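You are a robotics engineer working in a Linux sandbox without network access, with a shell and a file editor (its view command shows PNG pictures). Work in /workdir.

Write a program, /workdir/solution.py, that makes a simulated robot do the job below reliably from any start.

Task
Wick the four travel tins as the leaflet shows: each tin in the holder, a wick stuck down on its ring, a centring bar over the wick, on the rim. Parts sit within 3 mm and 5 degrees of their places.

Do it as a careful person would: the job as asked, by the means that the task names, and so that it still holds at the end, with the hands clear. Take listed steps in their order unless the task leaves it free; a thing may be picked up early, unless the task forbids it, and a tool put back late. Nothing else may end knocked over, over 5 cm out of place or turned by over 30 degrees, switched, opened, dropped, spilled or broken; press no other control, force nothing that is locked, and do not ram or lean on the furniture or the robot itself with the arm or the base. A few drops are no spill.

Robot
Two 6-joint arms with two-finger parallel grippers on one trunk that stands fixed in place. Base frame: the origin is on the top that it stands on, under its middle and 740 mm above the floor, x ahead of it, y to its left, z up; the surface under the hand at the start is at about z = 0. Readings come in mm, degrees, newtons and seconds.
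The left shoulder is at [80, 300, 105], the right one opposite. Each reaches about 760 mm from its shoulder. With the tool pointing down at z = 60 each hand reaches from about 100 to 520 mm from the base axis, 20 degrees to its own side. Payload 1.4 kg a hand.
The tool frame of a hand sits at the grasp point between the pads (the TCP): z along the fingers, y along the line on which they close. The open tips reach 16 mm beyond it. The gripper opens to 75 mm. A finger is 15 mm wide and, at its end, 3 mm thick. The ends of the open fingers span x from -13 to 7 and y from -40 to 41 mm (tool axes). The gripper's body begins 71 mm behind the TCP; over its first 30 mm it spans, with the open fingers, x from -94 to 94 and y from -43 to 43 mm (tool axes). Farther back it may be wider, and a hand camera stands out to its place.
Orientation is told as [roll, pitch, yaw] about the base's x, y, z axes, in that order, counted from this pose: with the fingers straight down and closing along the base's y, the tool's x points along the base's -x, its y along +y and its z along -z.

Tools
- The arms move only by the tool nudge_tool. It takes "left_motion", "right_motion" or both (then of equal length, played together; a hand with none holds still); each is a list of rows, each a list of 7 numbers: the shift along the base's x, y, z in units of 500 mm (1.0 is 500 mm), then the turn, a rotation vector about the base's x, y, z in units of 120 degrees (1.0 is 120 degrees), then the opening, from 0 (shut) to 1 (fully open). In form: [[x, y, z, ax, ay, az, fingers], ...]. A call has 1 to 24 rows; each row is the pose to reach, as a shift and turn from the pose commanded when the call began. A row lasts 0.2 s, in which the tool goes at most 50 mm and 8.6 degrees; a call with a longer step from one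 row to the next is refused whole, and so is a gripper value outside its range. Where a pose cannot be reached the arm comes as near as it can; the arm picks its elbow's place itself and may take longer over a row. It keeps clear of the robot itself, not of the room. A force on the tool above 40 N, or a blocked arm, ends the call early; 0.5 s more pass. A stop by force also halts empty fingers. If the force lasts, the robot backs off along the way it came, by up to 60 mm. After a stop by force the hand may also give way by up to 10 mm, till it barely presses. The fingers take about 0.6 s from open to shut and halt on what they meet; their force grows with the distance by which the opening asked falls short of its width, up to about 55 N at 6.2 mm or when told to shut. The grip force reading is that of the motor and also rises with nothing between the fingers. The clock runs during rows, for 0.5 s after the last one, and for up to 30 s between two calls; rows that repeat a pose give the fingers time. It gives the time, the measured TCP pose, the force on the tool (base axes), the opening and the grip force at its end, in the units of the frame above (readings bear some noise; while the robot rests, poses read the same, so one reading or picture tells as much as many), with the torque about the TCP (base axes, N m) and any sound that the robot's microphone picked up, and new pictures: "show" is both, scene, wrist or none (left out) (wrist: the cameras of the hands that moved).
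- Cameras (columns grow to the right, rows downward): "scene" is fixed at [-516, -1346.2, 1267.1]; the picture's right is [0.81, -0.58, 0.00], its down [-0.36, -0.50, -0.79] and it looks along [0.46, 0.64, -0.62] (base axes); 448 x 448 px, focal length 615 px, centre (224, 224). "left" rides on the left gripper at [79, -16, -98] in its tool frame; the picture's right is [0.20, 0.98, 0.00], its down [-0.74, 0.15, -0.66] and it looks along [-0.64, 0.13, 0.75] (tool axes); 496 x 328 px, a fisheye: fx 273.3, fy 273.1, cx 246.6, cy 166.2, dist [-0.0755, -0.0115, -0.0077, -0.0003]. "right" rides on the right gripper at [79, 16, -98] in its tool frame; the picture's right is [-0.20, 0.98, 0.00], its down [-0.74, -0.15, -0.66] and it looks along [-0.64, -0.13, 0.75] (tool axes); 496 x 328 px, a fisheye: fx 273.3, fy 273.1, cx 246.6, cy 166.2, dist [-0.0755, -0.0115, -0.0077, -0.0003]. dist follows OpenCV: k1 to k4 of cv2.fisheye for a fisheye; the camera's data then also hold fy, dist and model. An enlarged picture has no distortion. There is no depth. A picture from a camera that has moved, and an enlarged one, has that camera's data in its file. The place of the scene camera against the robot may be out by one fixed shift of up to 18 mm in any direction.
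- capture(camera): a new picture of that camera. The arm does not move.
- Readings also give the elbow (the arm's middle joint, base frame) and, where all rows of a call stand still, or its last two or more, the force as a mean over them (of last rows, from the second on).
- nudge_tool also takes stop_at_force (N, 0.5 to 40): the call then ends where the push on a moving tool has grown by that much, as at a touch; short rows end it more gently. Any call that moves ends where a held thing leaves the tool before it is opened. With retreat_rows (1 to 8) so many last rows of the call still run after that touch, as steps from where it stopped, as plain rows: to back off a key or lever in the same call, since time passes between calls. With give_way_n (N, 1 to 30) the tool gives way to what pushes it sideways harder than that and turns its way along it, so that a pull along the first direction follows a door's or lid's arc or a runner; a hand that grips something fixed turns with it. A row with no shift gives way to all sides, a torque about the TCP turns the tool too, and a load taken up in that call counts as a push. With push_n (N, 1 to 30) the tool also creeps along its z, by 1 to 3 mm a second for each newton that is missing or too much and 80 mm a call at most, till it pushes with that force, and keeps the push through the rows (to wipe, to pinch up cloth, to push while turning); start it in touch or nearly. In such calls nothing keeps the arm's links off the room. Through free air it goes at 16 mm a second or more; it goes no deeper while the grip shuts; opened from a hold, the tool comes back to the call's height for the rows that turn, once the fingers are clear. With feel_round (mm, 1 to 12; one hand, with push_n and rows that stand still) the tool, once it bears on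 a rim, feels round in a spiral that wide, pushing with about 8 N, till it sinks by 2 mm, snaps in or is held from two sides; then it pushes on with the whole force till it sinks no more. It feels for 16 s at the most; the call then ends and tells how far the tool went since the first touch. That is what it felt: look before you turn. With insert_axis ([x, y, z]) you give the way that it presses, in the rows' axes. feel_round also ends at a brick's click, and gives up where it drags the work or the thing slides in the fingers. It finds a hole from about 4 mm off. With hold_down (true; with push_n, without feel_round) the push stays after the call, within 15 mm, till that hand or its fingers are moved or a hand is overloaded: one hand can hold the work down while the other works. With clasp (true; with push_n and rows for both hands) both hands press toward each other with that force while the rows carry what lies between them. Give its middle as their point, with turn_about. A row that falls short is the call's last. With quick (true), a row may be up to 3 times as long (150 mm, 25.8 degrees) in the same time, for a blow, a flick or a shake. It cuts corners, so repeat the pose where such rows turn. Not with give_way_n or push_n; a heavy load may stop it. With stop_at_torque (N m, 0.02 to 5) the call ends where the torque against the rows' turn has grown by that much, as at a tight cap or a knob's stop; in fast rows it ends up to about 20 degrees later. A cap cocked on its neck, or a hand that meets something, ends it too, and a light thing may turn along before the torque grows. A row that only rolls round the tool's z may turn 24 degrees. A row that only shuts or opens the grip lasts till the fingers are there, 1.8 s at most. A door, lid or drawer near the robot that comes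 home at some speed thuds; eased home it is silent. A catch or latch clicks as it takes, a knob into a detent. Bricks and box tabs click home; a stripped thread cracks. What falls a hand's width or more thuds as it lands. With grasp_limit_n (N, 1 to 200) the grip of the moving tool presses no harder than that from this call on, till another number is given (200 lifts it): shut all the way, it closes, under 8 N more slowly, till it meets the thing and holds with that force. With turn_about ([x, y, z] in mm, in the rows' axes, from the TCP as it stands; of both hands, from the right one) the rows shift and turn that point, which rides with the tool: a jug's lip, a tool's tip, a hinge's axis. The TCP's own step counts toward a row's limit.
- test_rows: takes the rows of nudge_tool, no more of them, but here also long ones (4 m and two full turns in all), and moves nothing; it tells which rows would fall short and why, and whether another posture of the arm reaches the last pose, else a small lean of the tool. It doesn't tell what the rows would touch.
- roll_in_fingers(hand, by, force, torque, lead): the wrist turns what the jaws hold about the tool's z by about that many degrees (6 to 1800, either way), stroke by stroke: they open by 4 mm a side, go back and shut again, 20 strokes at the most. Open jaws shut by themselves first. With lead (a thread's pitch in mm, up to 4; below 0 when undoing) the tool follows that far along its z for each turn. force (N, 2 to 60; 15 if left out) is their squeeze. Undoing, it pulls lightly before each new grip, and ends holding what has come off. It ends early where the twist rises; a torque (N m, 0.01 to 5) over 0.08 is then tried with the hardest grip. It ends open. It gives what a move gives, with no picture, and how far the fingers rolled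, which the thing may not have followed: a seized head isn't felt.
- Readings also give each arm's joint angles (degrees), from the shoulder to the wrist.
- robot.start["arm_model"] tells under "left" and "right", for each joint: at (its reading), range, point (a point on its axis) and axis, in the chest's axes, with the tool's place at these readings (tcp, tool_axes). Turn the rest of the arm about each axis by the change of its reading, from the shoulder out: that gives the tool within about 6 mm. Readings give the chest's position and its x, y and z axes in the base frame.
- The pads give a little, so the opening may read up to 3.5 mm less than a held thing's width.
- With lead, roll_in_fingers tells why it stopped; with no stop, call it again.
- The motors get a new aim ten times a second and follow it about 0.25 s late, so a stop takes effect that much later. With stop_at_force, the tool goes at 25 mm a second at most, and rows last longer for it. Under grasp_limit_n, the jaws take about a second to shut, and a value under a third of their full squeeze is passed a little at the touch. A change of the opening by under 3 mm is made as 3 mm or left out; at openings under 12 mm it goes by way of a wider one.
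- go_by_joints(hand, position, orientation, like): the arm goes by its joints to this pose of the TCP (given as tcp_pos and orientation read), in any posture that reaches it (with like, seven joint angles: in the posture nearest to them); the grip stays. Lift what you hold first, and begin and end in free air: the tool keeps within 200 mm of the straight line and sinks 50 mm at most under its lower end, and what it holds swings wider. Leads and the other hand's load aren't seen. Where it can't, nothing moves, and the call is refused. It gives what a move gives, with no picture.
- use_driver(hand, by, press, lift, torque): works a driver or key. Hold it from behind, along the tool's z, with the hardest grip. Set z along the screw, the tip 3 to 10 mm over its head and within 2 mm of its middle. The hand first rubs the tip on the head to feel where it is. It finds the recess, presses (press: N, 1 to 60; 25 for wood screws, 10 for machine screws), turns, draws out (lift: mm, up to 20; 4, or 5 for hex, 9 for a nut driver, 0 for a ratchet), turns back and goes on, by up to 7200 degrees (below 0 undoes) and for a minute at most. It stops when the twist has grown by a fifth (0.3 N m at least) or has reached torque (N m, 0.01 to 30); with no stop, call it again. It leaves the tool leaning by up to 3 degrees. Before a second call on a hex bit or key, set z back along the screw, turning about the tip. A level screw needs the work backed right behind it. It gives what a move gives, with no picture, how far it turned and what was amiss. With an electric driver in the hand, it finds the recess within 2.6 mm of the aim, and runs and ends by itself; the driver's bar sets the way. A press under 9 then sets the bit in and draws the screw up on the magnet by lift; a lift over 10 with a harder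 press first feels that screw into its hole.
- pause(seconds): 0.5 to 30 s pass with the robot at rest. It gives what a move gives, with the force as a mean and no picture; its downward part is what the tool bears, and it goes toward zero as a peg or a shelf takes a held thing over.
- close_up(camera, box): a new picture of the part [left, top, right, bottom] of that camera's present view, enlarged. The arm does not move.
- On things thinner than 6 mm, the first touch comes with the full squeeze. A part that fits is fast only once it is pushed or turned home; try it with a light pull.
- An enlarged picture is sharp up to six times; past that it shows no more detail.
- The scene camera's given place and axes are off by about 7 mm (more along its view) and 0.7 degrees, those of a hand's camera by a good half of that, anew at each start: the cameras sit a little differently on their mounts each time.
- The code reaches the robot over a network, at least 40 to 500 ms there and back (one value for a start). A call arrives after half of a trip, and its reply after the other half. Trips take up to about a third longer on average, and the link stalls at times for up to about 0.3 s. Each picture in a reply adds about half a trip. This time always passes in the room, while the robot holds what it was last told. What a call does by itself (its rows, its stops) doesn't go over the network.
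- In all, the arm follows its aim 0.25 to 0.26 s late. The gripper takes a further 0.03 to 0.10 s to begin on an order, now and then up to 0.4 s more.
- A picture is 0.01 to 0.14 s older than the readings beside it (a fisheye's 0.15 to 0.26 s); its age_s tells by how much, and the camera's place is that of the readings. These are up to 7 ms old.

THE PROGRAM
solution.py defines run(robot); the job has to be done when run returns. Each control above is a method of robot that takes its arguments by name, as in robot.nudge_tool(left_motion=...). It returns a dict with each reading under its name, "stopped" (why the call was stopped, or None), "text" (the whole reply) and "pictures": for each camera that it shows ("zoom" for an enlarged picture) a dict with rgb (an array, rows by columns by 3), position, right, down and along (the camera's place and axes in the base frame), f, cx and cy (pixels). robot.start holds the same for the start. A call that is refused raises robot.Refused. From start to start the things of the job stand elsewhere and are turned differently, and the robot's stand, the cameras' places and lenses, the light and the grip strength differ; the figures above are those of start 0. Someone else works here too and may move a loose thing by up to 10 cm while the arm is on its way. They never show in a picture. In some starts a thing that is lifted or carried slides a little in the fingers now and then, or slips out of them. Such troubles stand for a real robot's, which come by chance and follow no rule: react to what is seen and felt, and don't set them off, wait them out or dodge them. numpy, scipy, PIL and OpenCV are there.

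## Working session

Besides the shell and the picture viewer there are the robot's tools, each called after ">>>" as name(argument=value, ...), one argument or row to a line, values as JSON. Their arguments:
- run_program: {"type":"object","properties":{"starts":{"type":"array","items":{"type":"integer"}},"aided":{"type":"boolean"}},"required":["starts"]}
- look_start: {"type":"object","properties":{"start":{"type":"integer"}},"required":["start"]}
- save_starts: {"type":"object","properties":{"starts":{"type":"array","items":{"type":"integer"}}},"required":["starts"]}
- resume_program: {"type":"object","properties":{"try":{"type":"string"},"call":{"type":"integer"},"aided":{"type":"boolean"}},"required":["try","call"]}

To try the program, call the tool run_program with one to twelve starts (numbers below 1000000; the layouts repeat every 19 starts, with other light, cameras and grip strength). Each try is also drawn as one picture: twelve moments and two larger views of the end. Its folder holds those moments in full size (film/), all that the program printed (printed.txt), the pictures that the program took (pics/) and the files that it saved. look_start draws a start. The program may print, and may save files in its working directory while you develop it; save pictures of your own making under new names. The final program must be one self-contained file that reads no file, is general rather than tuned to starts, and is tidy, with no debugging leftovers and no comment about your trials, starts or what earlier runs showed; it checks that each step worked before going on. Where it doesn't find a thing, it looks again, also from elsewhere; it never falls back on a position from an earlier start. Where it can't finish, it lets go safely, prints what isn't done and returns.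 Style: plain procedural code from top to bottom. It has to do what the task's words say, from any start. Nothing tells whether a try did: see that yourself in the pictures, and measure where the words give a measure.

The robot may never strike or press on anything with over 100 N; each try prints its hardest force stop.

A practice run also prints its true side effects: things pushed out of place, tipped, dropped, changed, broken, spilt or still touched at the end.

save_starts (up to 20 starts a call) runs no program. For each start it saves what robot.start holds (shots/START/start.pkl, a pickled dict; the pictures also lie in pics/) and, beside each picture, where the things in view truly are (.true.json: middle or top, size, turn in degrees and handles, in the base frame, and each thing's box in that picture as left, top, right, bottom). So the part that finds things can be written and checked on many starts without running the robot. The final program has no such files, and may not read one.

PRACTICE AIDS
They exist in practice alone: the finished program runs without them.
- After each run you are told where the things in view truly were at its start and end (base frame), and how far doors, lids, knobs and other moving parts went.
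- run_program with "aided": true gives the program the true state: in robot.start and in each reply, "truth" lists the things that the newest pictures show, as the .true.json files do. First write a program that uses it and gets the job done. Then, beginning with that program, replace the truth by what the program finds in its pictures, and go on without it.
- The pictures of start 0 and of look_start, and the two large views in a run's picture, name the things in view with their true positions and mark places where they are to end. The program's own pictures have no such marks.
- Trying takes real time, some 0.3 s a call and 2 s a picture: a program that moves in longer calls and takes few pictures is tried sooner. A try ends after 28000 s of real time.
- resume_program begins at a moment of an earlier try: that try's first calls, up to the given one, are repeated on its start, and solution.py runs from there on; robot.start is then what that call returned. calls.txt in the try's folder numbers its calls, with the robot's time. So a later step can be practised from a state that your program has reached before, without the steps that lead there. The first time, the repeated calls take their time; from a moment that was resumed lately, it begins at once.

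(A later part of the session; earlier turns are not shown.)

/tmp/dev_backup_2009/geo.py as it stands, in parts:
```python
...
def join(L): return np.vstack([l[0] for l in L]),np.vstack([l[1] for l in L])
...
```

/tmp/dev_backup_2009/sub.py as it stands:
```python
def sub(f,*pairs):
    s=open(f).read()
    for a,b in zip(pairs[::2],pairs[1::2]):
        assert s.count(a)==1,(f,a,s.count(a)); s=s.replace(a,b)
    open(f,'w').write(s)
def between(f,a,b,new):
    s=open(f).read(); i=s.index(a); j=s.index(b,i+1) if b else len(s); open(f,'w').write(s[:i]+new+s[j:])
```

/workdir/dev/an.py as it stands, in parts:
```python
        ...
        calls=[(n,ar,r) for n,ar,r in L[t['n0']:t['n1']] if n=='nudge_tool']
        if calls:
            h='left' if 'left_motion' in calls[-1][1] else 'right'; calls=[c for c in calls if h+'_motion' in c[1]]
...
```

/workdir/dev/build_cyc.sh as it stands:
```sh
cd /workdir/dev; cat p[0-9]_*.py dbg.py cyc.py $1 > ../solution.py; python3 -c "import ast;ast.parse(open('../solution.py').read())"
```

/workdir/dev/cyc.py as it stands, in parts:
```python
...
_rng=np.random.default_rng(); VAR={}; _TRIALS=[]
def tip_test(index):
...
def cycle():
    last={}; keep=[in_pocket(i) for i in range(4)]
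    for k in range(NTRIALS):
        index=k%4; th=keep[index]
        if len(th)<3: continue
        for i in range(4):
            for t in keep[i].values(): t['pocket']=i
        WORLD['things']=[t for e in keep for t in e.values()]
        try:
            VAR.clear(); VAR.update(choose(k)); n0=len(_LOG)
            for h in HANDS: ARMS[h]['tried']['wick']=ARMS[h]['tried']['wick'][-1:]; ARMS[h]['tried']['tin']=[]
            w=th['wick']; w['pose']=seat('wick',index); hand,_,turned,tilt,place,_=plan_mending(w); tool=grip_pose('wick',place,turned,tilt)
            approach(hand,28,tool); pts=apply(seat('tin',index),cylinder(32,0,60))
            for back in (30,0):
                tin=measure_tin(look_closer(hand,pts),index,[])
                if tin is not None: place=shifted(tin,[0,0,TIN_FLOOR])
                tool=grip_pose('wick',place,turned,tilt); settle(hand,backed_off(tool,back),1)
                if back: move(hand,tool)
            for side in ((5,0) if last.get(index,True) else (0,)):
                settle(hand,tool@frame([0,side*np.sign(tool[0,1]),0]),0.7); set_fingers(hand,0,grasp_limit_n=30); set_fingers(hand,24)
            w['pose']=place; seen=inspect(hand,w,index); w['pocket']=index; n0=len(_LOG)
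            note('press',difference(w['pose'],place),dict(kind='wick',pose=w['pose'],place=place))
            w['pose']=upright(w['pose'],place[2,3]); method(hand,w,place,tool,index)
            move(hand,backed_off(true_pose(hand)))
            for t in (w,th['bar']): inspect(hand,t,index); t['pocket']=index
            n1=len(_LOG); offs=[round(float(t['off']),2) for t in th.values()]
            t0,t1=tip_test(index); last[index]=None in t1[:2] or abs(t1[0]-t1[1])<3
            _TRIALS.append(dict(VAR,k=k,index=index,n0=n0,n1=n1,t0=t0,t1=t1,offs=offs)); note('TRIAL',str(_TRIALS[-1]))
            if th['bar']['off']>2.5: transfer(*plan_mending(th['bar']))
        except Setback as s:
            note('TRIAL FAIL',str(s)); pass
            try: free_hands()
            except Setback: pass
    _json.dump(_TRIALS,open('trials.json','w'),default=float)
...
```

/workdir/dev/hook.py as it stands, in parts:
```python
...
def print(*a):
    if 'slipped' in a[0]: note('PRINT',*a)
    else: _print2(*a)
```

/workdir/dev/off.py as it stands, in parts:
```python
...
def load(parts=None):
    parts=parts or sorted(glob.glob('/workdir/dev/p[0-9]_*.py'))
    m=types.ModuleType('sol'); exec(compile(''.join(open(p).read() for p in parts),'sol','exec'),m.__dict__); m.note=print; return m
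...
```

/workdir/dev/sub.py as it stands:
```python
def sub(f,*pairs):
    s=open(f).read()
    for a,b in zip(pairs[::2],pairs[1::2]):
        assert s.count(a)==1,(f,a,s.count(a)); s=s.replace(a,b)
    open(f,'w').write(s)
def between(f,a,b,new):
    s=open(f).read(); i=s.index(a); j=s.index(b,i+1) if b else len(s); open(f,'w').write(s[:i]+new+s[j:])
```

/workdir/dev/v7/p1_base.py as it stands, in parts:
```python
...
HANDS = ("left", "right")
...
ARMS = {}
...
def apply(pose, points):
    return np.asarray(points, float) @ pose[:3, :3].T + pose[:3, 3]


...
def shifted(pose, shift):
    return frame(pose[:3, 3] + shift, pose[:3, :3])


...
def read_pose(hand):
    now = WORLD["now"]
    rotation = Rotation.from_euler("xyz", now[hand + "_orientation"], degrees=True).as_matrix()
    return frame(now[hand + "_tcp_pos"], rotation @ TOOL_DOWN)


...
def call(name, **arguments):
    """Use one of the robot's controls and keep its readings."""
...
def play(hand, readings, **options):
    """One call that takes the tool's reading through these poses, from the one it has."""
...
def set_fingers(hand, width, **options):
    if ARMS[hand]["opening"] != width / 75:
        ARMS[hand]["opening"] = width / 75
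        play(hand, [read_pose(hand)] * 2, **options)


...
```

```bash
cd /workdir/dev; python3 an.py 047 -f | sort -k3,3 -s | sed 's/  */ /g;s/\[ /[/g;s/, / /g'; ls -la --time-style=full-iso ../runs/047*/printed.txt| cut -c30-
```

```text
{'v': 'P'} 21 / 29
{'v': 'Q'} 22 / 30
{'v': 'R'} 23 / 30
{'v': 'T'} 26 / 31
2 2 P BAD -6 r miss [-0.5 -0.3 -0.1 0.7] F [-1.7 -0.5 21.9] rel [0. -0.2 1.9] end [-1. -0.6] [1.4 0.9]
18 2 P BAD -3 r miss [0.1 -1.7 0.4 0.5] F [-1.0 -0.1 22.3] rel [0. -0.1 2.5] end [0.5 -2.3] [0.7 0.2]
15 3 P BAD -4 l miss [1.4 -1.6 -0.6 -2.7] F [-0.7 0.8 5.8] rel [-1.6 2.2 -4.3] end [1.8 -2.1] [1.1 -0.7]
18 2 P BAD -5 r miss [0.3 -5.6 0.3 0.6] F [0.3 0.4 5.6] rel [-0.5 -0.4 -0.9] end [0.4 -5.7] [0.5 0.5]
2 2 P BAD -4 r miss [0.3 -0.7 -0.4 0.1] F [0.2 0.9 6.0] rel [-0.7 0.6 -2. ] end [0.7 -0.9] [0.3 0.4]
5 1 P BAD -6 r miss [-0.1 -0.5 -0.7 0.6] F [-1.7 0.7 7.1] rel [-1.1 0. -2.1] end [1. -0.1] [0.6 0.1]
21 1 P BAD -4 r miss [0.6 -3.3 0.8 -0. ] F [0.3 -0.7 6.5] rel [-0.8 0.5 -1.8] end [1.1 -4.5] [0.5 0.2]
11 3 P BAD -5 l miss [-0.3 -0.7 0.4 0.5] F [0.3 -1.4 10.3] rel [0.2 0.7 -4.9] end [0.9 -1.7] [0.1 -0.3]
6 2 Q BAD -4 r miss [0.9 -2.1 0.2 0.4] F [-0.6 -0.7 7.7] rel [0.4 -0.1 1. ] end [0.7 -0.6] [0.5 0.4]
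3 3 Q BAD -7 r miss [0.8 -1.1 -0.2 0.6] F [-0.8 -0.2 6.5] rel [-0.6 -0.3 -2.8] end [0.8 -0.7] [0.4 -0. ]
6 2 Q BAD -2 r miss [-0. -2.5 2.1 -0.1] F [-0.4 0.5 24.9] rel [-0.7 0.6 -6.5] end [0.5 -0.9] [0.2 -1.3]
12 0 Q BAD -7 r miss [0.5 -1.4 0.3 -0.4] F [0.5 0.2 6.6] rel [0.3 -0.2 -1.2] end [0.9 0.2] [0.3 0.1]
19 3 Q BAD -3 l miss [-0.5 0.6 0.5 1.1] F [-1.7 1.0 7.8] rel [-0.9 2. -6.5] end [-1.7 -1.1] [0.8 0.3]
1 1 Q BAD -3 r miss [-0.2 0. 1. -0.2] F [0.5 -1.2 7.2] rel [-0.6 0. -2.8] end [-1. -0.1] [0.5 0.1]
11 3 Q BAD -11 r miss [0. 0. 0. 0.] F [0.3 0.7 1.0] rel [0.4 0.1 -0.3] end [0.4 -1.2] [0. -0.3]
21 1 Q BAD -5 r miss [0.7 -1.3 0.1 0. ] F [-0.2 0.4 8.1] rel [0.4 -0.2 -3.4] end [0.5 -0.7] [-0.1 0.1]
6 2 R BAD -3 r miss [0.2 -1.1 -0.1 0.5] F [-0.1 -0.2 9.2] rel [-0.2 -0.5 -3.4] end [-0.2 0.8] [0.5 0. ]
10 2 R BAD -2 r miss [0. 0. 0. 0.] F [0.6 -0.3 7.0] rel [0.1 -0.2 0.1] end [-1.5 -1.5] [0.2 -0.4]
13 1 R BAD -3 r miss [0.9 -1.5 0.9 -0.2] F [1.0 0.7 7.3] rel [-1.1 -0.5 -1.8] end [0.4 -1. ] [0.3 -0.1]
23 3 R BAD -9 l miss [1.2 0. 0.6 0.7] F [-0.2 -0.5 6.5] rel [-0.6 0.7 -2.5] end [1.4 -0.1] [0.8 -0.4]
21 1 R BAD None r miss [0. 0. 0. 0.] F [-0.1 0.2 0.5] rel [-0.3 0. -0.5] end [-1.4 1.8] [-0.7 0.9]
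3 3 R BAD -6 l miss [0.7 0.2 -0.4 0.5] F [0.5 0.2 8.2] rel [-0.3 0.4 -6.7] end [0.6 0.8] [0.3 -0.2]
19 3 R BAD -5 l miss [0. 0. 0. 0.] F [-0.3 0.9 8.2] rel [-1. 1.1 -4.2] end [0.9 -3.1] [0.5 -0.4]
23 3 T BAD -4 r miss [0.3 -0.9 0. -0.1] F [0.7 0.2 8.1] rel [-1.1 -0.3 -3.8] end [0.1 0.2] [0.5 0.3]
1 1 T BAD -4 r miss [-0.1 -1.6 -0. 0.3] F [-0.5 -1.1 5.4] rel [-0.1 -0.3 0.1] end [0.8 -0.7] [0.6 0. ]
1 1 T BAD -3 r miss [0.3 -1. -0.3 0.7] F [0.5 0.8 7.4] rel [-0.5 -0.3 -1.5] end [1.8 0.2] [0.3 -0.2]
4 0 T BAD -3 r miss [0.4 0.1 0. 0. ] F [-0.9 0.0 6.6] rel [-0.7 -1.1 -1.1] end [2. -0.8] [0.1 -0.3]
3 3 T BAD -2 r miss [0.9 -1.6 0.8 -0.4] F [-0.8 -1.3 5.9] rel [-0.3 0. -3.8] end [0.3 -0.7] [0.1 -0.1]
026-12-28 03:56:34.499706542 +0000 ../runs/047_start160/printed.txt
026-12-28 03:54:50.135253363 +0000 ../runs/047_start161/printed.txt
026-12-28 03:59:37.245440071 +0000 ../runs/047_start163/printed.txt
026-12-28 03:56:07.862411656 +0000 ../runs/047_start164/printed.txt
026-12-28 03:54:45.967253551 +0000 ../runs/047_start166/printed.txt
026-12-28 03:58:19.444957319 +0000 ../runs/047_start167/printed.txt
```

```bash
cd /workdir/dev; cat > an2.py <<'E'
import json,pickle,sys,glob,numpy as np
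from scipy.spatial.transform import Rotation as R
from scipy.stats import mannwhitneyu
rows=[]
for d in sorted(sum((glob.glob('../runs/'+a+'_*') for a in sys.argv[1:]),[])):
    D=pickle.load(open(d+'/log.pkl','rb')); L=D['log']; prev={}
    for t in json.load(open(d+'/trials.json')):
        b=t['t1']; 
        if None in b[:2] or t['v']=='N': continue
        ok=abs(b[1]-b[0])<2; calls=[(n,ar,r) for n,ar,r in L[t['n0']:t['n1']] if n=='nudge_tool']
        h='left' if 'left_motion' in calls[-1][1] else 'right'
        js=[i for i,c in enumerate(calls) if c[2][h+'_opening']<6]
        if not js: continue
        j=max(js); p,q,c0=calls[j][2],calls[j+1][2],calls[0][2]
        Rt=R.from_euler('xyz',p[h+'_orientation'],degrees=True); yaw=R.from_euler('z',p[h+'_orientation'][2],degrees=True).inv()
        F=yaw.apply(p[h+'_wrist_force']); T=yaw.apply(p[h+'_ft_torque']); rel=yaw.apply(np.array(q[h+'_tcp_pos'])-p[h+'_tcp_pos']); mv=yaw.apply(np.array(p[h+'_tcp_pos'])-c0[h+'_tcp_pos'])
        si=[r for r in D['recs'] if r['tag']=='sits' and r['kind']=='wick' and t['n0']<r['n']<=t['n1']][-1]; e=yaw.apply(si['args'][1]); ln=yaw.apply(np.degrees(si['pose'][:3,2]))
        dr=np.array(p[h+'_orientation'])-c0[h+'_orientation']; dr2=np.array(q[h+'_orientation'])-p[h+'_orientation']
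        f=dict(ok=ok,off=np.hypot(*e[:2]),Fz=F[2],ff=p[h+'_finger_force'],op=p[h+'_opening'],left=h=='left',prev=prev.get(t['index'],0.5),k=t['k'],index=t['index'],relz=rel[2],mvz=mv[2])
        for nm,v in dict(F=F,T=T,rel=rel,mv=mv,e=e,ln=ln,dr=dr,dr2=dr2).items():
            for i,a in enumerate('xy'): f[nm+a]=v[i]; f['|'+nm+a]=abs(v[i])
        rows.append(f); prev[t['index']]=ok
ok=np.array([r['ok'] for r in rows]); print(ok.sum(),len(ok))
res=[]
for k in rows[0]:
    x=np.array([r[k] for r in rows],float); res.append((mannwhitneyu(x[ok],x[~ok]).pvalue,k,np.percentile(x[ok],[25,50,75]).round(2),np.percentile(x[~ok],[25,50,75]).round(2)))
for r in sorted(res,key=lambda r:r[0])[1:9]: print('%.4f'%r[0],*r[1:])
pickle.dump(rows,open('/tmp/rows.pkl','wb'))
E
python3 an2.py 046 047
```

```text
127 167
0.0002 left [0. 0. 0.] [0. 0. 1.]
0.0005 index [0. 1. 2.] [1. 2. 3.]
0.0009 ex [-1.87 -0.85  0.01] [-0.83 -0.29  1.09]
0.0135 |dr2x [0.1 0.2 0.4] [0.1 0.1 0.3]
0.0145 dr2x [0.  0.1 0.4] [-0.1  0.1  0.1]
0.0190 dry [-0.2  -0.1   0.05] [-0.3  -0.15  0.  ]
0.0213 |Fx [0.19 0.43 0.66] [0.27 0.59 0.93]
0.0376 |mvx [0.15 0.32 0.73] [0.29 0.53 0.72]
```

```bash
cd /workdir/dev; python3 - <<'E'
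from sub import *
s=open('cyc.py').read()
i=s.index("            for h in HANDS: ARMS[h]['tried']['wick']"); j=s.index("            n1=len(_LOG)")
s=s[:i]+"            if VAR['v']!='ctl':\n"+''.join('    '+l+'\n' for l in s[i:j].splitlines())+s[j:]
s=s.replace("    last={}; keep=[","    keep=[").replace("VAR={};","VAR={}; last={}; lastv={};").replace("t0,t1=tip_test(index); ","t0,t1=tip_test(index); lastv[index]=VAR['v']; ")
open('cyc.py','w').write(s)
E
cat > var5.py <<'E'
NTRIALS=32
def choose(k): return dict(v='ctl' if last.get(k%4) and lastv[k%4]!='ctl' else 'TY'[_rng.integers(2)])
def method(hand,w,place,tool,index):
    v=VAR['v']
    def ramp(depth,n,**k): play(hand,[shifted(read_pose(hand),[0,0,-z]) for z in np.linspace(0,depth,n+1)[1:]],**k)
    ARMS[hand]['opening']=0; play(hand,[read_pose(hand)]*3,grasp_limit_n=4)
    ramp(7,10)
    if v=='Y': call('pause',seconds=10)
    else: ramp(3,6,grasp_limit_n=1)
    set_fingers(hand,24)
E
sh build_cyc.sh var5.py
```

```text
(no output)
```

>>> run_program(
  starts=[160,163,164,167],
  aided=true,
)

```text
start 160: the program ran to its end; ended at 2436 s after 1921 calls; force stops 0; side effects: none; picture: runs/048_start160/film.png
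truly, at the start (base frame, mm): travel tin middle [137.0, -59.0, 19.0], turned 167.0 degrees; tabbed wick middle [463.0, -143.0, 51.0], turned 91.0 degrees; centring bar middle [445.0, -412.0, 11.0], turned -18.0 degrees; travel tin middle [378.0, 87.0, 19.0], turned 75.0 degrees; tabbed wick middle [463.0, -191.0, 51.0], turned 91.0 degrees; centring bar middle [399.0, -277.0, 11.0], turned 92.0 degrees; travel tin middle [507.0, 210.0, 19.0], turned 62.0 degrees; tabbed wick middle [464.0, -239.0, 51.0], turned 91.0 degrees; centring bar middle [283.0, -423.0, 11.0], turned -137.0 degrees; travel tin middle [233.0, 81.0, 19.0], turned 86.0 degrees; tabbed wick middle [465.0, -287.0, 51.0], turned 91.0 degrees; centring bar middle [184.0, -526.0, 11.0], turned 78.0 degrees; wick plate middle [459.0, -215.0, 3.0], turned -89.0 degrees; wick spool middle [630.0, 325.0, 40.0], turned 90.0 degrees; leaflet middle [612.0, -156.0, 133.0], turned -90.0 degrees; lid carton middle [630.0, -655.0, 40.0], turned -97.0 degrees
truly, at the end (base frame, mm): travel tin middle [320.0, -219.0, 25.0], turned 146.0 degrees; tabbed wick middle [319.0, -219.0, 55.0], turned 14.0 degrees; centring bar middle [318.0, -130.0, 48.0], turned -1.0 degrees; travel tin middle [320.0, -39.0, 25.0], turned 57.0 degrees; tabbed wick middle [320.0, -44.0, 55.0], turned 150.0 degrees; centring bar middle [319.0, -44.0, 48.0], turned -179.0 degrees; travel tin middle [320.0, -131.0, 25.0], turned 12.0 degrees; tabbed wick middle [319.0, -130.0, 55.0], turned 55.0 degrees; centring bar middle [319.0, -311.0, 48.0], turned -178.0 degrees; travel tin middle [320.0, -311.0, 25.0], turned 8.0 degrees; tabbed wick middle [320.0, -311.0, 55.0], turned 94.0 degrees; centring bar middle [318.0, -219.0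, 48.0], turned 177.0 degrees; wick plate middle [459.0, -215.0, 3.0], turned -89.0 degrees
367 Trying again: the bar is not where it was.
clock 2436.4 calls 1921 views 453 cpu 182

start 163: the program ran to its end; ended at 2447 s after 1530 calls; force stops 0; side effects: none; picture: runs/048_start163/film.png
truly, at the start (base frame, mm): travel tin middle [136.0, 73.0, 19.0], turned -114.0 degrees; tabbed wick middle [470.0, -57.0, 51.0], turned 79.0 degrees; centring bar middle [339.0, -458.0, 11.0], turned 171.0 degrees; travel tin middle [557.0, 113.0, 19.0], turned -158.0 degrees; tabbed wick middle [461.0, -104.0, 51.0], turned 79.0 degrees; centring bar middle [222.0, -436.0, 11.0], turned -151.0 degrees; travel tin middle [360.0, 175.0, 19.0], turned -170.0 degrees; tabbed wick middle [451.0, -151.0, 51.0], turned 79.0 degrees; centring bar middle [434.0, -312.0, 11.0], turned 33.0 degrees; travel tin middle [240.0, 57.0, 19.0], turned 56.0 degrees; tabbed wick middle [442.0, -198.0, 51.0], turned 79.0 degrees; centring bar middle [364.0, -579.0, 11.0], turned 78.0 degrees; wick plate middle [451.0, -127.0, 3.0], turned -101.0 degrees; leaflet middle [619.0, -175.0, 133.0], turned -90.0 degrees; wick spool middle [630.0, 325.0, 40.0], turned 90.0 degrees; lid carton middle [630.0, -655.0, 40.0], turned -97.0 degrees
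truly, at the end (base frame, mm): travel tin middle [320.0, -311.0, 25.0], turned 123.0 degrees; tabbed wick middle [470.0, -56.0, 51.0], turned 79.0 degrees; centring bar middle [318.0, -311.0, 48.0], turned -178.0 degrees; travel tin middle [652.0, 96.0, 19.0], turned -162.0 degrees; tabbed wick middle [320.0, -311.0, 55.0], turned 37.0 degrees; centring bar middle [317.0, -42.0, 48.0], turned -170.0 degrees; travel tin middle [320.0, -41.0, 25.0], turned 170.0 degrees; tabbed wick middle [320.0, -220.0, 55.0], turned 65.0 degrees; centring bar middle [434.0, -312.0, 11.0], turned 33.0 degrees; travel tin middle [320.0, -219.0, 25.0], turned -6.0 degrees; tabbed wick middle [316.0, -41.0, 55.0], turned 149.0 degrees; centring bar middle [321.0, -220.0, 48.0], turned -180.0 degrees; mould tube middle [340.0, 810.0, 45.0], turned 90.0 degrees; mould tube middle [340.0, 880.0, 45.0], turned 90.0 degrees; mould tube middle [408.0, 845.0, 45.0], turned 90.0 degrees
150 Trying again: the tin is not where it was.
clock 2447.1 calls 1530 views 360 cpu 153

start 164: the program ran to its end; ended at 2302 s after 1875 calls; force stops 0; side effects: none; picture: runs/048_start164/film.png
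truly, at the start (base frame, mm): travel tin middle [165.0, -90.0, 19.0], turned 109.0 degrees; tabbed wick middle [447.0, -181.0, 51.0], turned 81.0 degrees; centring bar middle [244.0, -482.0, 11.0], turned -27.0 degrees; travel tin middle [277.0, 123.0, 19.0], turned -67.0 degrees; tabbed wick middle [440.0, -229.0, 51.0], turned 81.0 degrees; centring bar middle [331.0, -552.0, 11.0], turned -102.0 degrees; travel tin middle [427.0, 67.0, 19.0], turned -178.0 degrees; tabbed wick middle [432.0, -276.0, 51.0], turned 81.0 degrees; centring bar middle [213.0, -211.0, 11.0], turned 164.0 degrees; travel tin middle [288.0, 242.0, 19.0], turned 150.0 degrees; tabbed wick middle [425.0, -323.0, 51.0], turned 81.0 degrees; centring bar middle [557.0, -468.0, 11.0], turned 148.0 degrees; wick spool middle [630.0, 325.0, 40.0], turned 90.0 degrees; wick plate middle [431.0, -251.0, 3.0], turned -99.0 degrees; lid carton middle [630.0, -655.0, 40.0], turned -97.0 degrees; leaflet middle [618.0, -194.0, 133.0], turned -90.0 degrees
truly, at the end (base frame, mm): travel tin middle [320.0, -309.0, 25.0], turned 48.0 degrees; tabbed wick middle [316.0, -311.0, 55.0], turned 77.0 degrees; centring bar middle [318.0, -131.0, 48.0], turned 2.0 degrees; travel tin middle [319.0, -220.0, 25.0], turned -103.0 degrees; tabbed wick middle [321.0, -41.0, 55.0], turned 86.0 degrees; centring bar middle [318.0, -226.0, 48.0], turned 0.0 degrees; travel tin middle [319.0, -130.0, 25.0], turned 169.0 degrees; tabbed wick middle [320.0, -226.0, 55.0], turned 49.0 degrees; centring bar middle [317.0, -311.0, 48.0], turned -177.0 degrees; travel tin middle [320.0, -41.0, 25.0], turned 101.0 degrees; tabbed wick middle [320.0, -131.0, 55.0], turned -174.0 degrees; centring bar middle [319.0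, -41.0, 48.0], turned 176.0 degrees; wick plate middle [431.0, -252.0, 3.0], turned -99.0 degrees
297 Trying again: the bar is not where it was.
clock 2302.3 calls 1875 views 457 cpu 187

start 167: the program ran to its end; ended at 2662 s after 1970 calls; force stops 0; side effects: none; picture: runs/048_start167/film.png
truly, at the start (base frame, mm): travel tin middle [179.0, 20.0, 19.0], turned -140.0 degrees; tabbed wick middle [467.0, -52.0, 51.0], turned 91.0 degrees; centring bar middle [404.0, -396.0, 11.0], turned 30.0 degrees; travel tin middle [289.0, 97.0, 19.0], turned -139.0 degrees; tabbed wick middle [468.0, -100.0, 51.0], turned 91.0 degrees; centring bar middle [173.0, -269.0, 11.0], turned -158.0 degrees; travel tin middle [311.0, 247.0, 19.0], turned -83.0 degrees; tabbed wick middle [469.0, -148.0, 51.0], turned 91.0 degrees; centring bar middle [515.0, -536.0, 11.0], turned -87.0 degrees; travel tin middle [450.0, 47.0, 19.0], turned -124.0 degrees; tabbed wick middle [470.0, -196.0, 51.0], turned 91.0 degrees; centring bar middle [361.0, -476.0, 11.0], turned -143.0 degrees; wick plate middle [464.0, -124.0, 3.0], turned -89.0 degrees; leaflet middle [615.0, -183.0, 133.0], turned -91.0 degrees; wick spool middle [630.0, 325.0, 40.0], turned 90.0 degrees; lid carton middle [630.0, -655.0, 40.0], turned -97.0 degrees
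truly, at the end (base frame, mm): travel tin middle [320.0, -221.0, 25.0], turned 162.0 degrees; tabbed wick middle [322.0, -43.0, 55.0], turned 82.0 degrees; centring bar middle [318.0, -127.0, 48.0], turned -3.0 degrees; travel tin middle [319.0, -310.0, 25.0], turned 131.0 degrees; tabbed wick middle [320.0, -127.0, 55.0], turned 62.0 degrees; centring bar middle [319.0, -310.0, 48.0], turned 173.0 degrees; travel tin middle [321.0, -40.0, 25.0], turned -116.0 degrees; tabbed wick middle [320.0, -222.0, 55.0], turned 55.0 degrees; centring bar middle [321.0, -43.0, 48.0], turned 1.0 degrees; travel tin middle [321.0, -130.0, 25.0], turned -169.0 degrees; tabbed wick middle [320.0, -310.0, 55.0], turned 11.0 degrees; centring bar middle [319.0, -222.0, 48.0], turned -175.0 degrees
clock 2662.4 calls 1970 views 442 cpu 173
```

```bash
cd /workdir/dev; sed -i "s/^        if calls:/        if calls and t['v']!='ctl':/" an.py; python3 an.py 048 -f | sort -k3,3 -s | sed 's/  */ /g;s/\[ /[/g;s/, / /g'
```

```text
{'v': 'T'} 27 / 33
{'v': 'Y'} 27 / 33
{'v': 'ctl'} 52 / 54
3 3 T BAD -7 r miss [1.3 -0.9 -0.3 0.5] F [-0.7 -0.9 8.2] rel [-1.3 -0.7 -2.5] end [2.7 -0.2] [0.7 0.2]
15 3 T BAD -4 r miss [1.9 -2.3 1.4 -1.3] F [-0.7 -1.0 5.6] rel [-0.6 -0.6 -3.3] end [-1.1 -0.7] [1. -0.4]
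17 1 T BAD -5 r miss [0.5 -0.9 0.6 0.2] F [0.0 0.2 6.1] rel [0. 0.2 -2.1] end [0.7 -0.6] [0.5 0.1]
27 3 T BAD -5 l miss [-0.4 2.4 2. 0.2] F [0.9 -1.2 7.4] rel [-1.1 1.6 -4.4] end [0.8 -0.9] [0.1 -0.5]
31 3 T BAD -4 l miss [1. -0.8 -0. 1.2] F [-0.4 1.5 6.3] rel [-0.6 1.6 -3.8] end [0.6 -1.4] [0.6 0.6]
1 1 T BAD -4 r miss [0.6 -0.1 0.1 0.2] F [0.5 -0.5 7.2] rel [-0.5 0.1 -2.5] end [0.9 -0.3] [0.5 0.3]
7 3 Y BAD -2 r miss [-0.5 -2.4 3.6 -0.4] F [-0.1 0.6 12.2] rel [-0.9 -0.8 -3.7] end [-1.9 -1.5] [0.8 0.8]
8 0 Y BAD -2 r miss [0.5 -1.8 0.3 -0.3] F [-1.1 0.9 8.6] rel [-0.8 -0.1 -2.4] end [-0.3 -1.9] [0.6 1. ]
3 3 Y BAD -4 r miss [1. -0.7 0.3 0.4] F [0.5 0.6 10.8] rel [-0.2 -0.1 -3.6] end [1.6 -0.6] [0.8 -0.1]
23 3 Y BAD -5 r miss [0.2 -2.5 0.7 0.6] F [0.1 0.4 6.6] rel [0.3 -0.2 -2.4] end [0.7 -0.6] [0.8 -0. ]
2 2 Y BAD -3 r miss [0.3 -1.2 -0.4 -0.1] F [0.0 0.1 6.1] rel [0. -0.4 -2.4] end [1.7 -0.3] [0.3 0.4]
19 3 Y BAD -2 l miss [0.7 -0.1 -0.1 0.2] F [0.2 0.6 8.3] rel [0.4 0. -2.9] end [-0.7 0.1] [0.5 -0.5]
11 3 ctl BAD -2 
23 3 ctl BAD -2 
```

```bash
cd /workdir/dev; cat > var6.py <<'E'
NTRIALS=26
def choose(k): return dict(v='V',d=round(_rng.uniform(1,4.5),1)) if _rng.random()<0.5 else dict(v='W',d=round(_rng.uniform(1.9,2.9),2))
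def method(hand,w,place,tool,index):
    v=VAR['v']
    def ramp(depth,n,**k): play(hand,[shifted(read_pose(hand),[0,0,-z]) for z in [*np.linspace(0,depth,n+1)[1:],depth,depth,depth]],**k)
    if v=='V':
        ARMS[hand]['opening']=0; play(hand,[read_pose(hand)]*6,grasp_limit_n=4); ramp(VAR['d'],5)
    else:
        ARMS[hand]['opening']=VAR['d']/75; play(hand,[read_pose(hand)]*6,grasp_limit_n=200); ramp(7,10)
    set_fingers(hand,24)
E
sh build_cyc.sh var6.py
```

```text
(no output)
```

>>> run_program(
  starts=[160,163,164,167,171,173],
  aided=true,
)

```text
start 160: the program ran to its end; ended at 1555 s after 1194 calls; force stops 0; side effects: none; picture: runs/049_start160/film.png
truly, at the start (base frame, mm): travel tin middle [137.0, -59.0, 19.0], turned 167.0 degrees; tabbed wick middle [463.0, -143.0, 51.0], turned 91.0 degrees; centring bar middle [445.0, -412.0, 11.0], turned -18.0 degrees; travel tin middle [378.0, 87.0, 19.0], turned 75.0 degrees; tabbed wick middle [463.0, -191.0, 51.0], turned 91.0 degrees; centring bar middle [399.0, -277.0, 11.0], turned 92.0 degrees; travel tin middle [507.0, 210.0, 19.0], turned 62.0 degrees; tabbed wick middle [464.0, -239.0, 51.0], turned 91.0 degrees; centring bar middle [283.0, -423.0, 11.0], turned -137.0 degrees; travel tin middle [233.0, 81.0, 19.0], turned 86.0 degrees; tabbed wick middle [465.0, -287.0, 51.0], turned 91.0 degrees; centring bar middle [184.0, -526.0, 11.0], turned 78.0 degrees; wick plate middle [459.0, -215.0, 3.0], turned -89.0 degrees; wick spool middle [630.0, 325.0, 40.0], turned 90.0 degrees; leaflet middle [612.0, -156.0, 133.0], turned -90.0 degrees; lid carton middle [630.0, -655.0, 40.0], turned -97.0 degrees
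truly, at the end (base frame, mm): travel tin middle [319.0, -220.0, 25.0], turned 147.0 degrees; tabbed wick middle [308.0, -236.0, 56.0], turned 83.0 degrees; centring bar middle [318.0, -310.0, 48.0], turned -6.0 degrees; travel tin middle [320.0, -39.0, 25.0], turned 53.0 degrees; tabbed wick middle [319.0, -310.0, 55.0], turned 10.0 degrees; centring bar middle [317.0, -41.0, 48.0], turned -178.0 degrees; travel tin middle [320.0, -130.0, 25.0], turned 13.0 degrees; tabbed wick middle [316.0, -134.0, 55.0], turned 97.0 degrees; centring bar middle [309.0, -235.0, 48.0], turned 165.0 degrees; travel tin middle [319.0, -310.0, 25.0], turned 7.0 degrees; tabbed wick middle [316.0, -41.0, 55.0], turned 169.0 degrees; centring bar middle [317.0, -134.0, 48.0], turned 179.0 degrees; wick plate middle [459.0, -215.0, 3.0], turned -89.0 degrees; leaflet middle [612.0, -156.0, 133.0], turned -90.0 degrees
297 Trying again: the bar is not where it was.
1194    for pose in (thing["pose"], seat(kind, index)))), hand) for hand in HANDS)
                                                       ^^^^^^^^^^^^^^^^^^^^^^^^^^^^^^^^^^^^^^^^^^^^^^^^^^^^^^^^^^^^^^^^^^^^^^^^^^
  File "solution.py", line 1257, in <genexpr>
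    for pose in (thing["pose"], seat(kind, index)))), hand) for hand in HANDS)
                                ~~~~^^^^^^^^^^^^^
  File "solution.py", line 1231, in seat
    return (WORLD["holder"] if holder is None else holder) @ frame([0, (index - 1.5) * POCKET_PITCH, KINDS[kind]["seat"]])
                                                                        ~~~~~~^~~~~
TypeError: unsupported operand type(s) for -: 'NoneType' and 'float'

clock 1554.2 calls 1194 views 290 cpu 162

start 163: the program ran to its end; ended at 2979 s after 1900 calls; force stops 0; side effects: none; picture: runs/049_start163/film.png
truly, at the start (base frame, mm): travel tin middle [136.0, 73.0, 19.0], turned -114.0 degrees; tabbed wick middle [470.0, -57.0, 51.0], turned 79.0 degrees; centring bar middle [339.0, -458.0, 11.0], turned 171.0 degrees; travel tin middle [557.0, 113.0, 19.0], turned -158.0 degrees; tabbed wick middle [461.0, -104.0, 51.0], turned 79.0 degrees; centring bar middle [222.0, -436.0, 11.0], turned -151.0 degrees; travel tin middle [360.0, 175.0, 19.0], turned -170.0 degrees; tabbed wick middle [451.0, -151.0, 51.0], turned 79.0 degrees; centring bar middle [434.0, -312.0, 11.0], turned 33.0 degrees; travel tin middle [240.0, 57.0, 19.0], turned 56.0 degrees; tabbed wick middle [442.0, -198.0, 51.0], turned 79.0 degrees; centring bar middle [364.0, -579.0, 11.0], turned 78.0 degrees; wick plate middle [451.0, -127.0, 3.0], turned -101.0 degrees; leaflet middle [619.0, -175.0, 133.0], turned -90.0 degrees; wick spool middle [630.0, 325.0, 40.0], turned 90.0 degrees; lid carton middle [630.0, -655.0, 40.0], turned -97.0 degrees
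truly, at the end (base frame, mm): travel tin middle [320.0, -310.0, 25.0], turned 121.0 degrees; tabbed wick middle [315.0, -221.0, 55.0], turned 66.0 degrees; centring bar middle [316.0, -221.0, 48.0], turned -173.0 degrees; travel tin middle [320.0, -130.0, 25.0], turned -169.0 degrees; tabbed wick middle [315.0, -307.0, 55.0], turned 47.0 degrees; centring bar middle [319.0, -45.0, 48.0], turned 180.0 degrees; travel tin middle [320.0, -41.0, 25.0], turned 170.0 degrees; tabbed wick middle [319.0, -133.0, 55.0], turned 69.0 degrees; centring bar middle [317.0, -307.0, 48.0], turned -3.0 degrees; travel tin middle [320.0, -220.0, 25.0], turned 1.0 degrees; tabbed wick middle [318.0, -45.0, 55.0], turned -137.0 degrees; centring bar middle [318.0, -133.0, 48.0], turned -176.0 degrees
clock 2978.8 calls 1900 views 443 cpu 202

start 164: the program ran to its end; ended at 2219 s after 1837 calls; force stops 0; side effects: none; picture: runs/049_start164/film.png
truly, at the start (base frame, mm): travel tin middle [165.0, -90.0, 19.0], turned 109.0 degrees; tabbed wick middle [447.0, -181.0, 51.0], turned 81.0 degrees; centring bar middle [244.0, -482.0, 11.0], turned -27.0 degrees; travel tin middle [277.0, 123.0, 19.0], turned -67.0 degrees; tabbed wick middle [440.0, -229.0, 51.0], turned 81.0 degrees; centring bar middle [331.0, -552.0, 11.0], turned -102.0 degrees; travel tin middle [427.0, 67.0, 19.0], turned -178.0 degrees; tabbed wick middle [432.0, -276.0, 51.0], turned 81.0 degrees; centring bar middle [213.0, -211.0, 11.0], turned 164.0 degrees; travel tin middle [288.0, 242.0, 19.0], turned 150.0 degrees; tabbed wick middle [425.0, -323.0, 51.0], turned 81.0 degrees; centring bar middle [557.0, -468.0, 11.0], turned 148.0 degrees; wick spool middle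 [630.0, 325.0, 40.0], turned 90.0 degrees; wick plate middle [431.0, -251.0, 3.0], turned -99.0 degrees; lid carton middle [630.0, -655.0, 40.0], turned -97.0 degrees; leaflet middle [618.0, -194.0, 133.0], turned -90.0 degrees
truly, at the end (base frame, mm): travel tin middle [320.0, -311.0, 25.0], turned 48.0 degrees; tabbed wick middle [319.0, -310.0, 55.0], turned 84.0 degrees; centring bar middle [317.0, -223.0, 48.0], turned -2.0 degrees; travel tin middle [319.0, -220.0, 25.0], turned -80.0 degrees; tabbed wick middle [319.0, -223.0, 55.0], turned 83.0 degrees; centring bar middle [318.0, -311.0, 48.0], turned -1.0 degrees; travel tin middle [321.0, -130.0, 25.0], turned 169.0 degrees; tabbed wick middle [315.0, -44.0, 56.0], turned 51.0 degrees; centring bar middle [319.0, -132.0, 48.0], turned -175.0 degrees; travel tin middle [320.0, -41.0, 25.0], turned 101.0 degrees; tabbed wick middle [320.0, -132.0, 55.0], turned -174.0 degrees; centring bar middle [316.0, -44.0, 48.0], turned -178.0 degrees; wick plate middle [431.0, -252.0, 3.0], turned -99.0 degrees
clock 2219.3 calls 1837 views 448 cpu 205

start 167: the program ran to its end; ended at 2658 s after 1938 calls; force stops 0; side effects: none; picture: runs/049_start167/film.png
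truly, at the start (base frame, mm): travel tin middle [179.0, 20.0, 19.0], turned -140.0 degrees; tabbed wick middle [467.0, -52.0, 51.0], turned 91.0 degrees; centring bar middle [404.0, -396.0, 11.0], turned 30.0 degrees; travel tin middle [289.0, 97.0, 19.0], turned -139.0 degrees; tabbed wick middle [468.0, -100.0, 51.0], turned 91.0 degrees; centring bar middle [173.0, -269.0, 11.0], turned -158.0 degrees; travel tin middle [311.0, 247.0, 19.0], turned -83.0 degrees; tabbed wick middle [469.0, -148.0, 51.0], turned 91.0 degrees; centring bar middle [515.0, -536.0, 11.0], turned -87.0 degrees; travel tin middle [450.0, 47.0, 19.0], turned -124.0 degrees; tabbed wick middle [470.0, -196.0, 51.0], turned 91.0 degrees; centring bar middle [361.0, -476.0, 11.0], turned -143.0 degrees; wick plate middle [464.0, -124.0, 3.0], turned -89.0 degrees; leaflet middle [615.0, -183.0, 133.0], turned -91.0 degrees; wick spool middle [630.0, 325.0, 40.0], turned 90.0 degrees; lid carton middle [630.0, -655.0, 40.0], turned -97.0 degrees
truly, at the end (base frame, mm): travel tin middle [320.0, -309.0, 25.0], turned 144.0 degrees; tabbed wick middle [316.0, -43.0, 56.0], turned 105.0 degrees; centring bar middle [319.0, -223.0, 48.0], turned 1.0 degrees; travel tin middle [319.0, -220.0, 25.0], turned -170.0 degrees; tabbed wick middle [315.0, -136.0, 55.0], turned 88.0 degrees; centring bar middle [316.0, -136.0, 48.0], turned -1.0 degrees; travel tin middle [320.0, -41.0, 25.0], turned -114.0 degrees; tabbed wick middle [320.0, -223.0, 55.0], turned 56.0 degrees; centring bar middle [316.0, -43.0, 48.0], turned 4.0 degrees; travel tin middle [320.0, -131.0, 25.0], turned -169.0 degrees; tabbed wick middle [318.0, -305.0, 55.0], turned -3.0 degrees; centring bar middle [317.0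, -304.0, 48.0], turned 179.0 degrees
clock 2658.4 calls 1938 views 440 cpu 212

start 171: the program ran to its end; ended at 2520 s after 1933 calls; force stops 2, the hardest at 43 N; side effects: none; picture: runs/049_start171/film.png
truly, at the start (base frame, mm): travel tin middle [214.0, 223.0, 19.0], turned -63.0 degrees; tabbed wick middle [441.0, -93.0, 51.0], turned 92.0 degrees; centring bar middle [459.0, -623.0, 11.0], turned 170.0 degrees; travel tin middle [413.0, 194.0, 19.0], turned -127.0 degrees; tabbed wick middle [442.0, -141.0, 51.0], turned 92.0 degrees; centring bar middle [238.0, -425.0, 11.0], turned 106.0 degrees; travel tin middle [340.0, 74.0, 19.0], turned -80.0 degrees; tabbed wick middle [444.0, -189.0, 51.0], turned 92.0 degrees; centring bar middle [336.0, -545.0, 11.0], turned 11.0 degrees; travel tin middle [149.0, -71.0, 19.0], turned 65.0 degrees; tabbed wick middle [445.0, -237.0, 51.0], turned 92.0 degrees; centring bar middle [397.0, -415.0, 11.0], turned -85.0 degrees; wick plate middle [438.0, -166.0, 3.0], turned -88.0 degrees; leaflet middle [585.0, -175.0, 133.0], turned -90.0 degrees; wick spool middle [630.0, 325.0, 40.0], turned 90.0 degrees; lid carton middle [630.0, -655.0, 40.0], turned -97.0 degrees
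truly, at the end (base frame, mm): travel tin middle [320.0, -41.0, 25.0], turned -101.0 degrees; tabbed wick middle [315.0, -43.0, 55.0], turned -165.0 degrees; centring bar middle [320.0, -306.0, 48.0], turned 173.0 degrees; travel tin middle [320.0, -219.0, 25.0], turned 168.0 degrees; tabbed wick middle [320.0, -135.0, 55.0], turned 132.0 degrees; centring bar middle [319.0, -135.0, 48.0], turned -172.0 degrees; travel tin middle [320.0, -130.0, 25.0], turned -114.0 degrees; tabbed wick middle [321.0, -306.0, 55.0], turned 46.0 degrees; centring bar middle [155.0, -7.0, 11.0], turned 81.0 degrees; travel tin middle [320.0, -310.0, 25.0], turned -13.0 degrees; tabbed wick middle [300.0, -204.0, 45.0], turned -164.0 degrees; centring bar middle [316.0, -43.0, 48.0], turned -1.0 degrees; wick plate middle [438.0, -165.0, 3.0], turned -88.0 degrees; leaflet middle [585.0, -175.0, 133.0], turned -90.0 degrees; mould tube middle [340.0, 810.0, 45.0], turned 90.0 degrees; mould tube middle [408.0, 845.0, 45.0], turned 90.0 degrees
119 Trying again: the tin is not where it was.
166 Trying again: the tin is not seen in the fingers as it was taken.
1933    for pose in (thing["pose"], seat(kind, index)))), hand) for hand in HANDS)
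                                                       ^^^^^^^^^^^^^^^^^^^^^^^^^^^^^^^^^^^^^^^^^^^^^^^^^^^^^^^^^^^^^^^^^^^^^^^^^^
  File "solution.py", line 1257, in <genexpr>
    for pose in (thing["pose"], seat(kind, index)))), hand) for hand in HANDS)
                                ~~~~^^^^^^^^^^^^^
  File "solution.py", line 1231, in seat
    return (WORLD["holder"] if holder is None else holder) @ frame([0, (index - 1.5) * POCKET_PITCH, KINDS[kind]["seat"]])
                                                                        ~~~~~~^~~~~
TypeError: unsupported operand type(s) for -: 'NoneType' and 'float'

clock 2519.0 calls 1933 views 470 cpu 247

start 173: the program ran to its end; ended at 2343 s after 1949 calls; force stops 0; side effects: none; picture: runs/049_start173/film.png
truly, at the start (base frame, mm): travel tin middle [142.0, -25.0, 19.0], turned 116.0 degrees; tabbed wick middle [461.0, -101.0, 51.0], turned 95.0 degrees; centring bar middle [439.0, -406.0, 11.0], turned 82.0 degrees; travel tin middle [443.0, 40.0, 19.0], turned -58.0 degrees; tabbed wick middle [466.0, -149.0, 51.0], turned 95.0 degrees; centring bar middle [458.0, -318.0, 11.0], turned -16.0 degrees; travel tin middle [362.0, 157.0, 19.0], turned -124.0 degrees; tabbed wick middle [470.0, -197.0, 51.0], turned 95.0 degrees; centring bar middle [415.0, -572.0, 11.0], turned -53.0 degrees; travel tin middle [534.0, 152.0, 19.0], turned 80.0 degrees; tabbed wick middle [474.0, -245.0, 51.0], turned 95.0 degrees; centring bar middle [156.0, -571.0, 11.0], turned 93.0 degrees; wick plate middle [463.0, -174.0, 3.0], turned -85.0 degrees; wick spool middle [630.0, 325.0, 40.0], turned 90.0 degrees; leaflet middle [619.0, -175.0, 133.0], turned -90.0 degrees; lid carton middle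 [630.0, -655.0, 40.0], turned -97.0 degrees
truly, at the end (base frame, mm): travel tin middle [320.0, -221.0, 25.0], turned 69.0 degrees; tabbed wick middle [317.0, -127.0, 55.0], turned 137.0 degrees; centring bar middle [317.0, -46.0, 48.0], turned -178.0 degrees; travel tin middle [321.0, -310.0, 25.0], turned -121.0 degrees; tabbed wick middle [317.0, -310.0, 55.0], turned -108.0 degrees; centring bar middle [317.0, -310.0, 48.0], turned 0.0 degrees; travel tin middle [321.0, -40.0, 25.0], turned -146.0 degrees; tabbed wick middle [320.0, -222.0, 55.0], turned 68.0 degrees; centring bar middle [319.0, -222.0, 48.0], turned 4.0 degrees; travel tin middle [319.0, -130.0, 25.0], turned 40.0 degrees; tabbed wick middle [316.0, -46.0, 56.0], turned -177.0 degrees; centring bar middle [317.0, -127.0, 48.0], turned -179.0 degrees
clock 2342.6 calls 1949 views 456 cpu 212
```

```bash
cd /workdir/dev; sed -i "s/f=dict(ok=ok,/f=dict(ok=ok,v=ord(t['v'][0]),d=t.get('d',0),S=int(d[-3:]),res=b[1]-b[0],/" an2.py; python3 an2.py 049 >/dev/null; python3 - <<'E'
import pickle,numpy as np
R=pickle.load(open('/tmp/rows.pkl','rb'))
for v in 'VW':
    r=sorted((x for x in R if x['v']==ord(v)),key=lambda x:x['Fz'])
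    print(v,' '.join(('+' if x['ok'] else '-')+'%.1f'%x['Fz'] for x in r))
r=sorted((x for x in R if x['v']==ord('W')),key=lambda x:(x['S'],x['d']))
print(' | '.join('%d %.1f %.1f %.1f %.1f%s'%(x['S']%100,x['d'],x['op'],x['ff'],x['Fz'],'+' if x['ok'] else '-') for x in r))
E
```

```text
Traceback (most recent call last):
  File "/workdir/dev/an2.py", line 7, in <module>
    for t in json.load(open(d+'/trials.json')):
                       ~~~~^^^^^^^^^^^^^^^^^^
FileNotFoundError: [Errno 2] No such file or directory: '../runs/049_start160/trials.json'
Traceback (most recent call last):
  File "<stdin>", line 4, in <module>
  File "<stdin>", line 4, in <genexpr>
KeyError: 'v'
```

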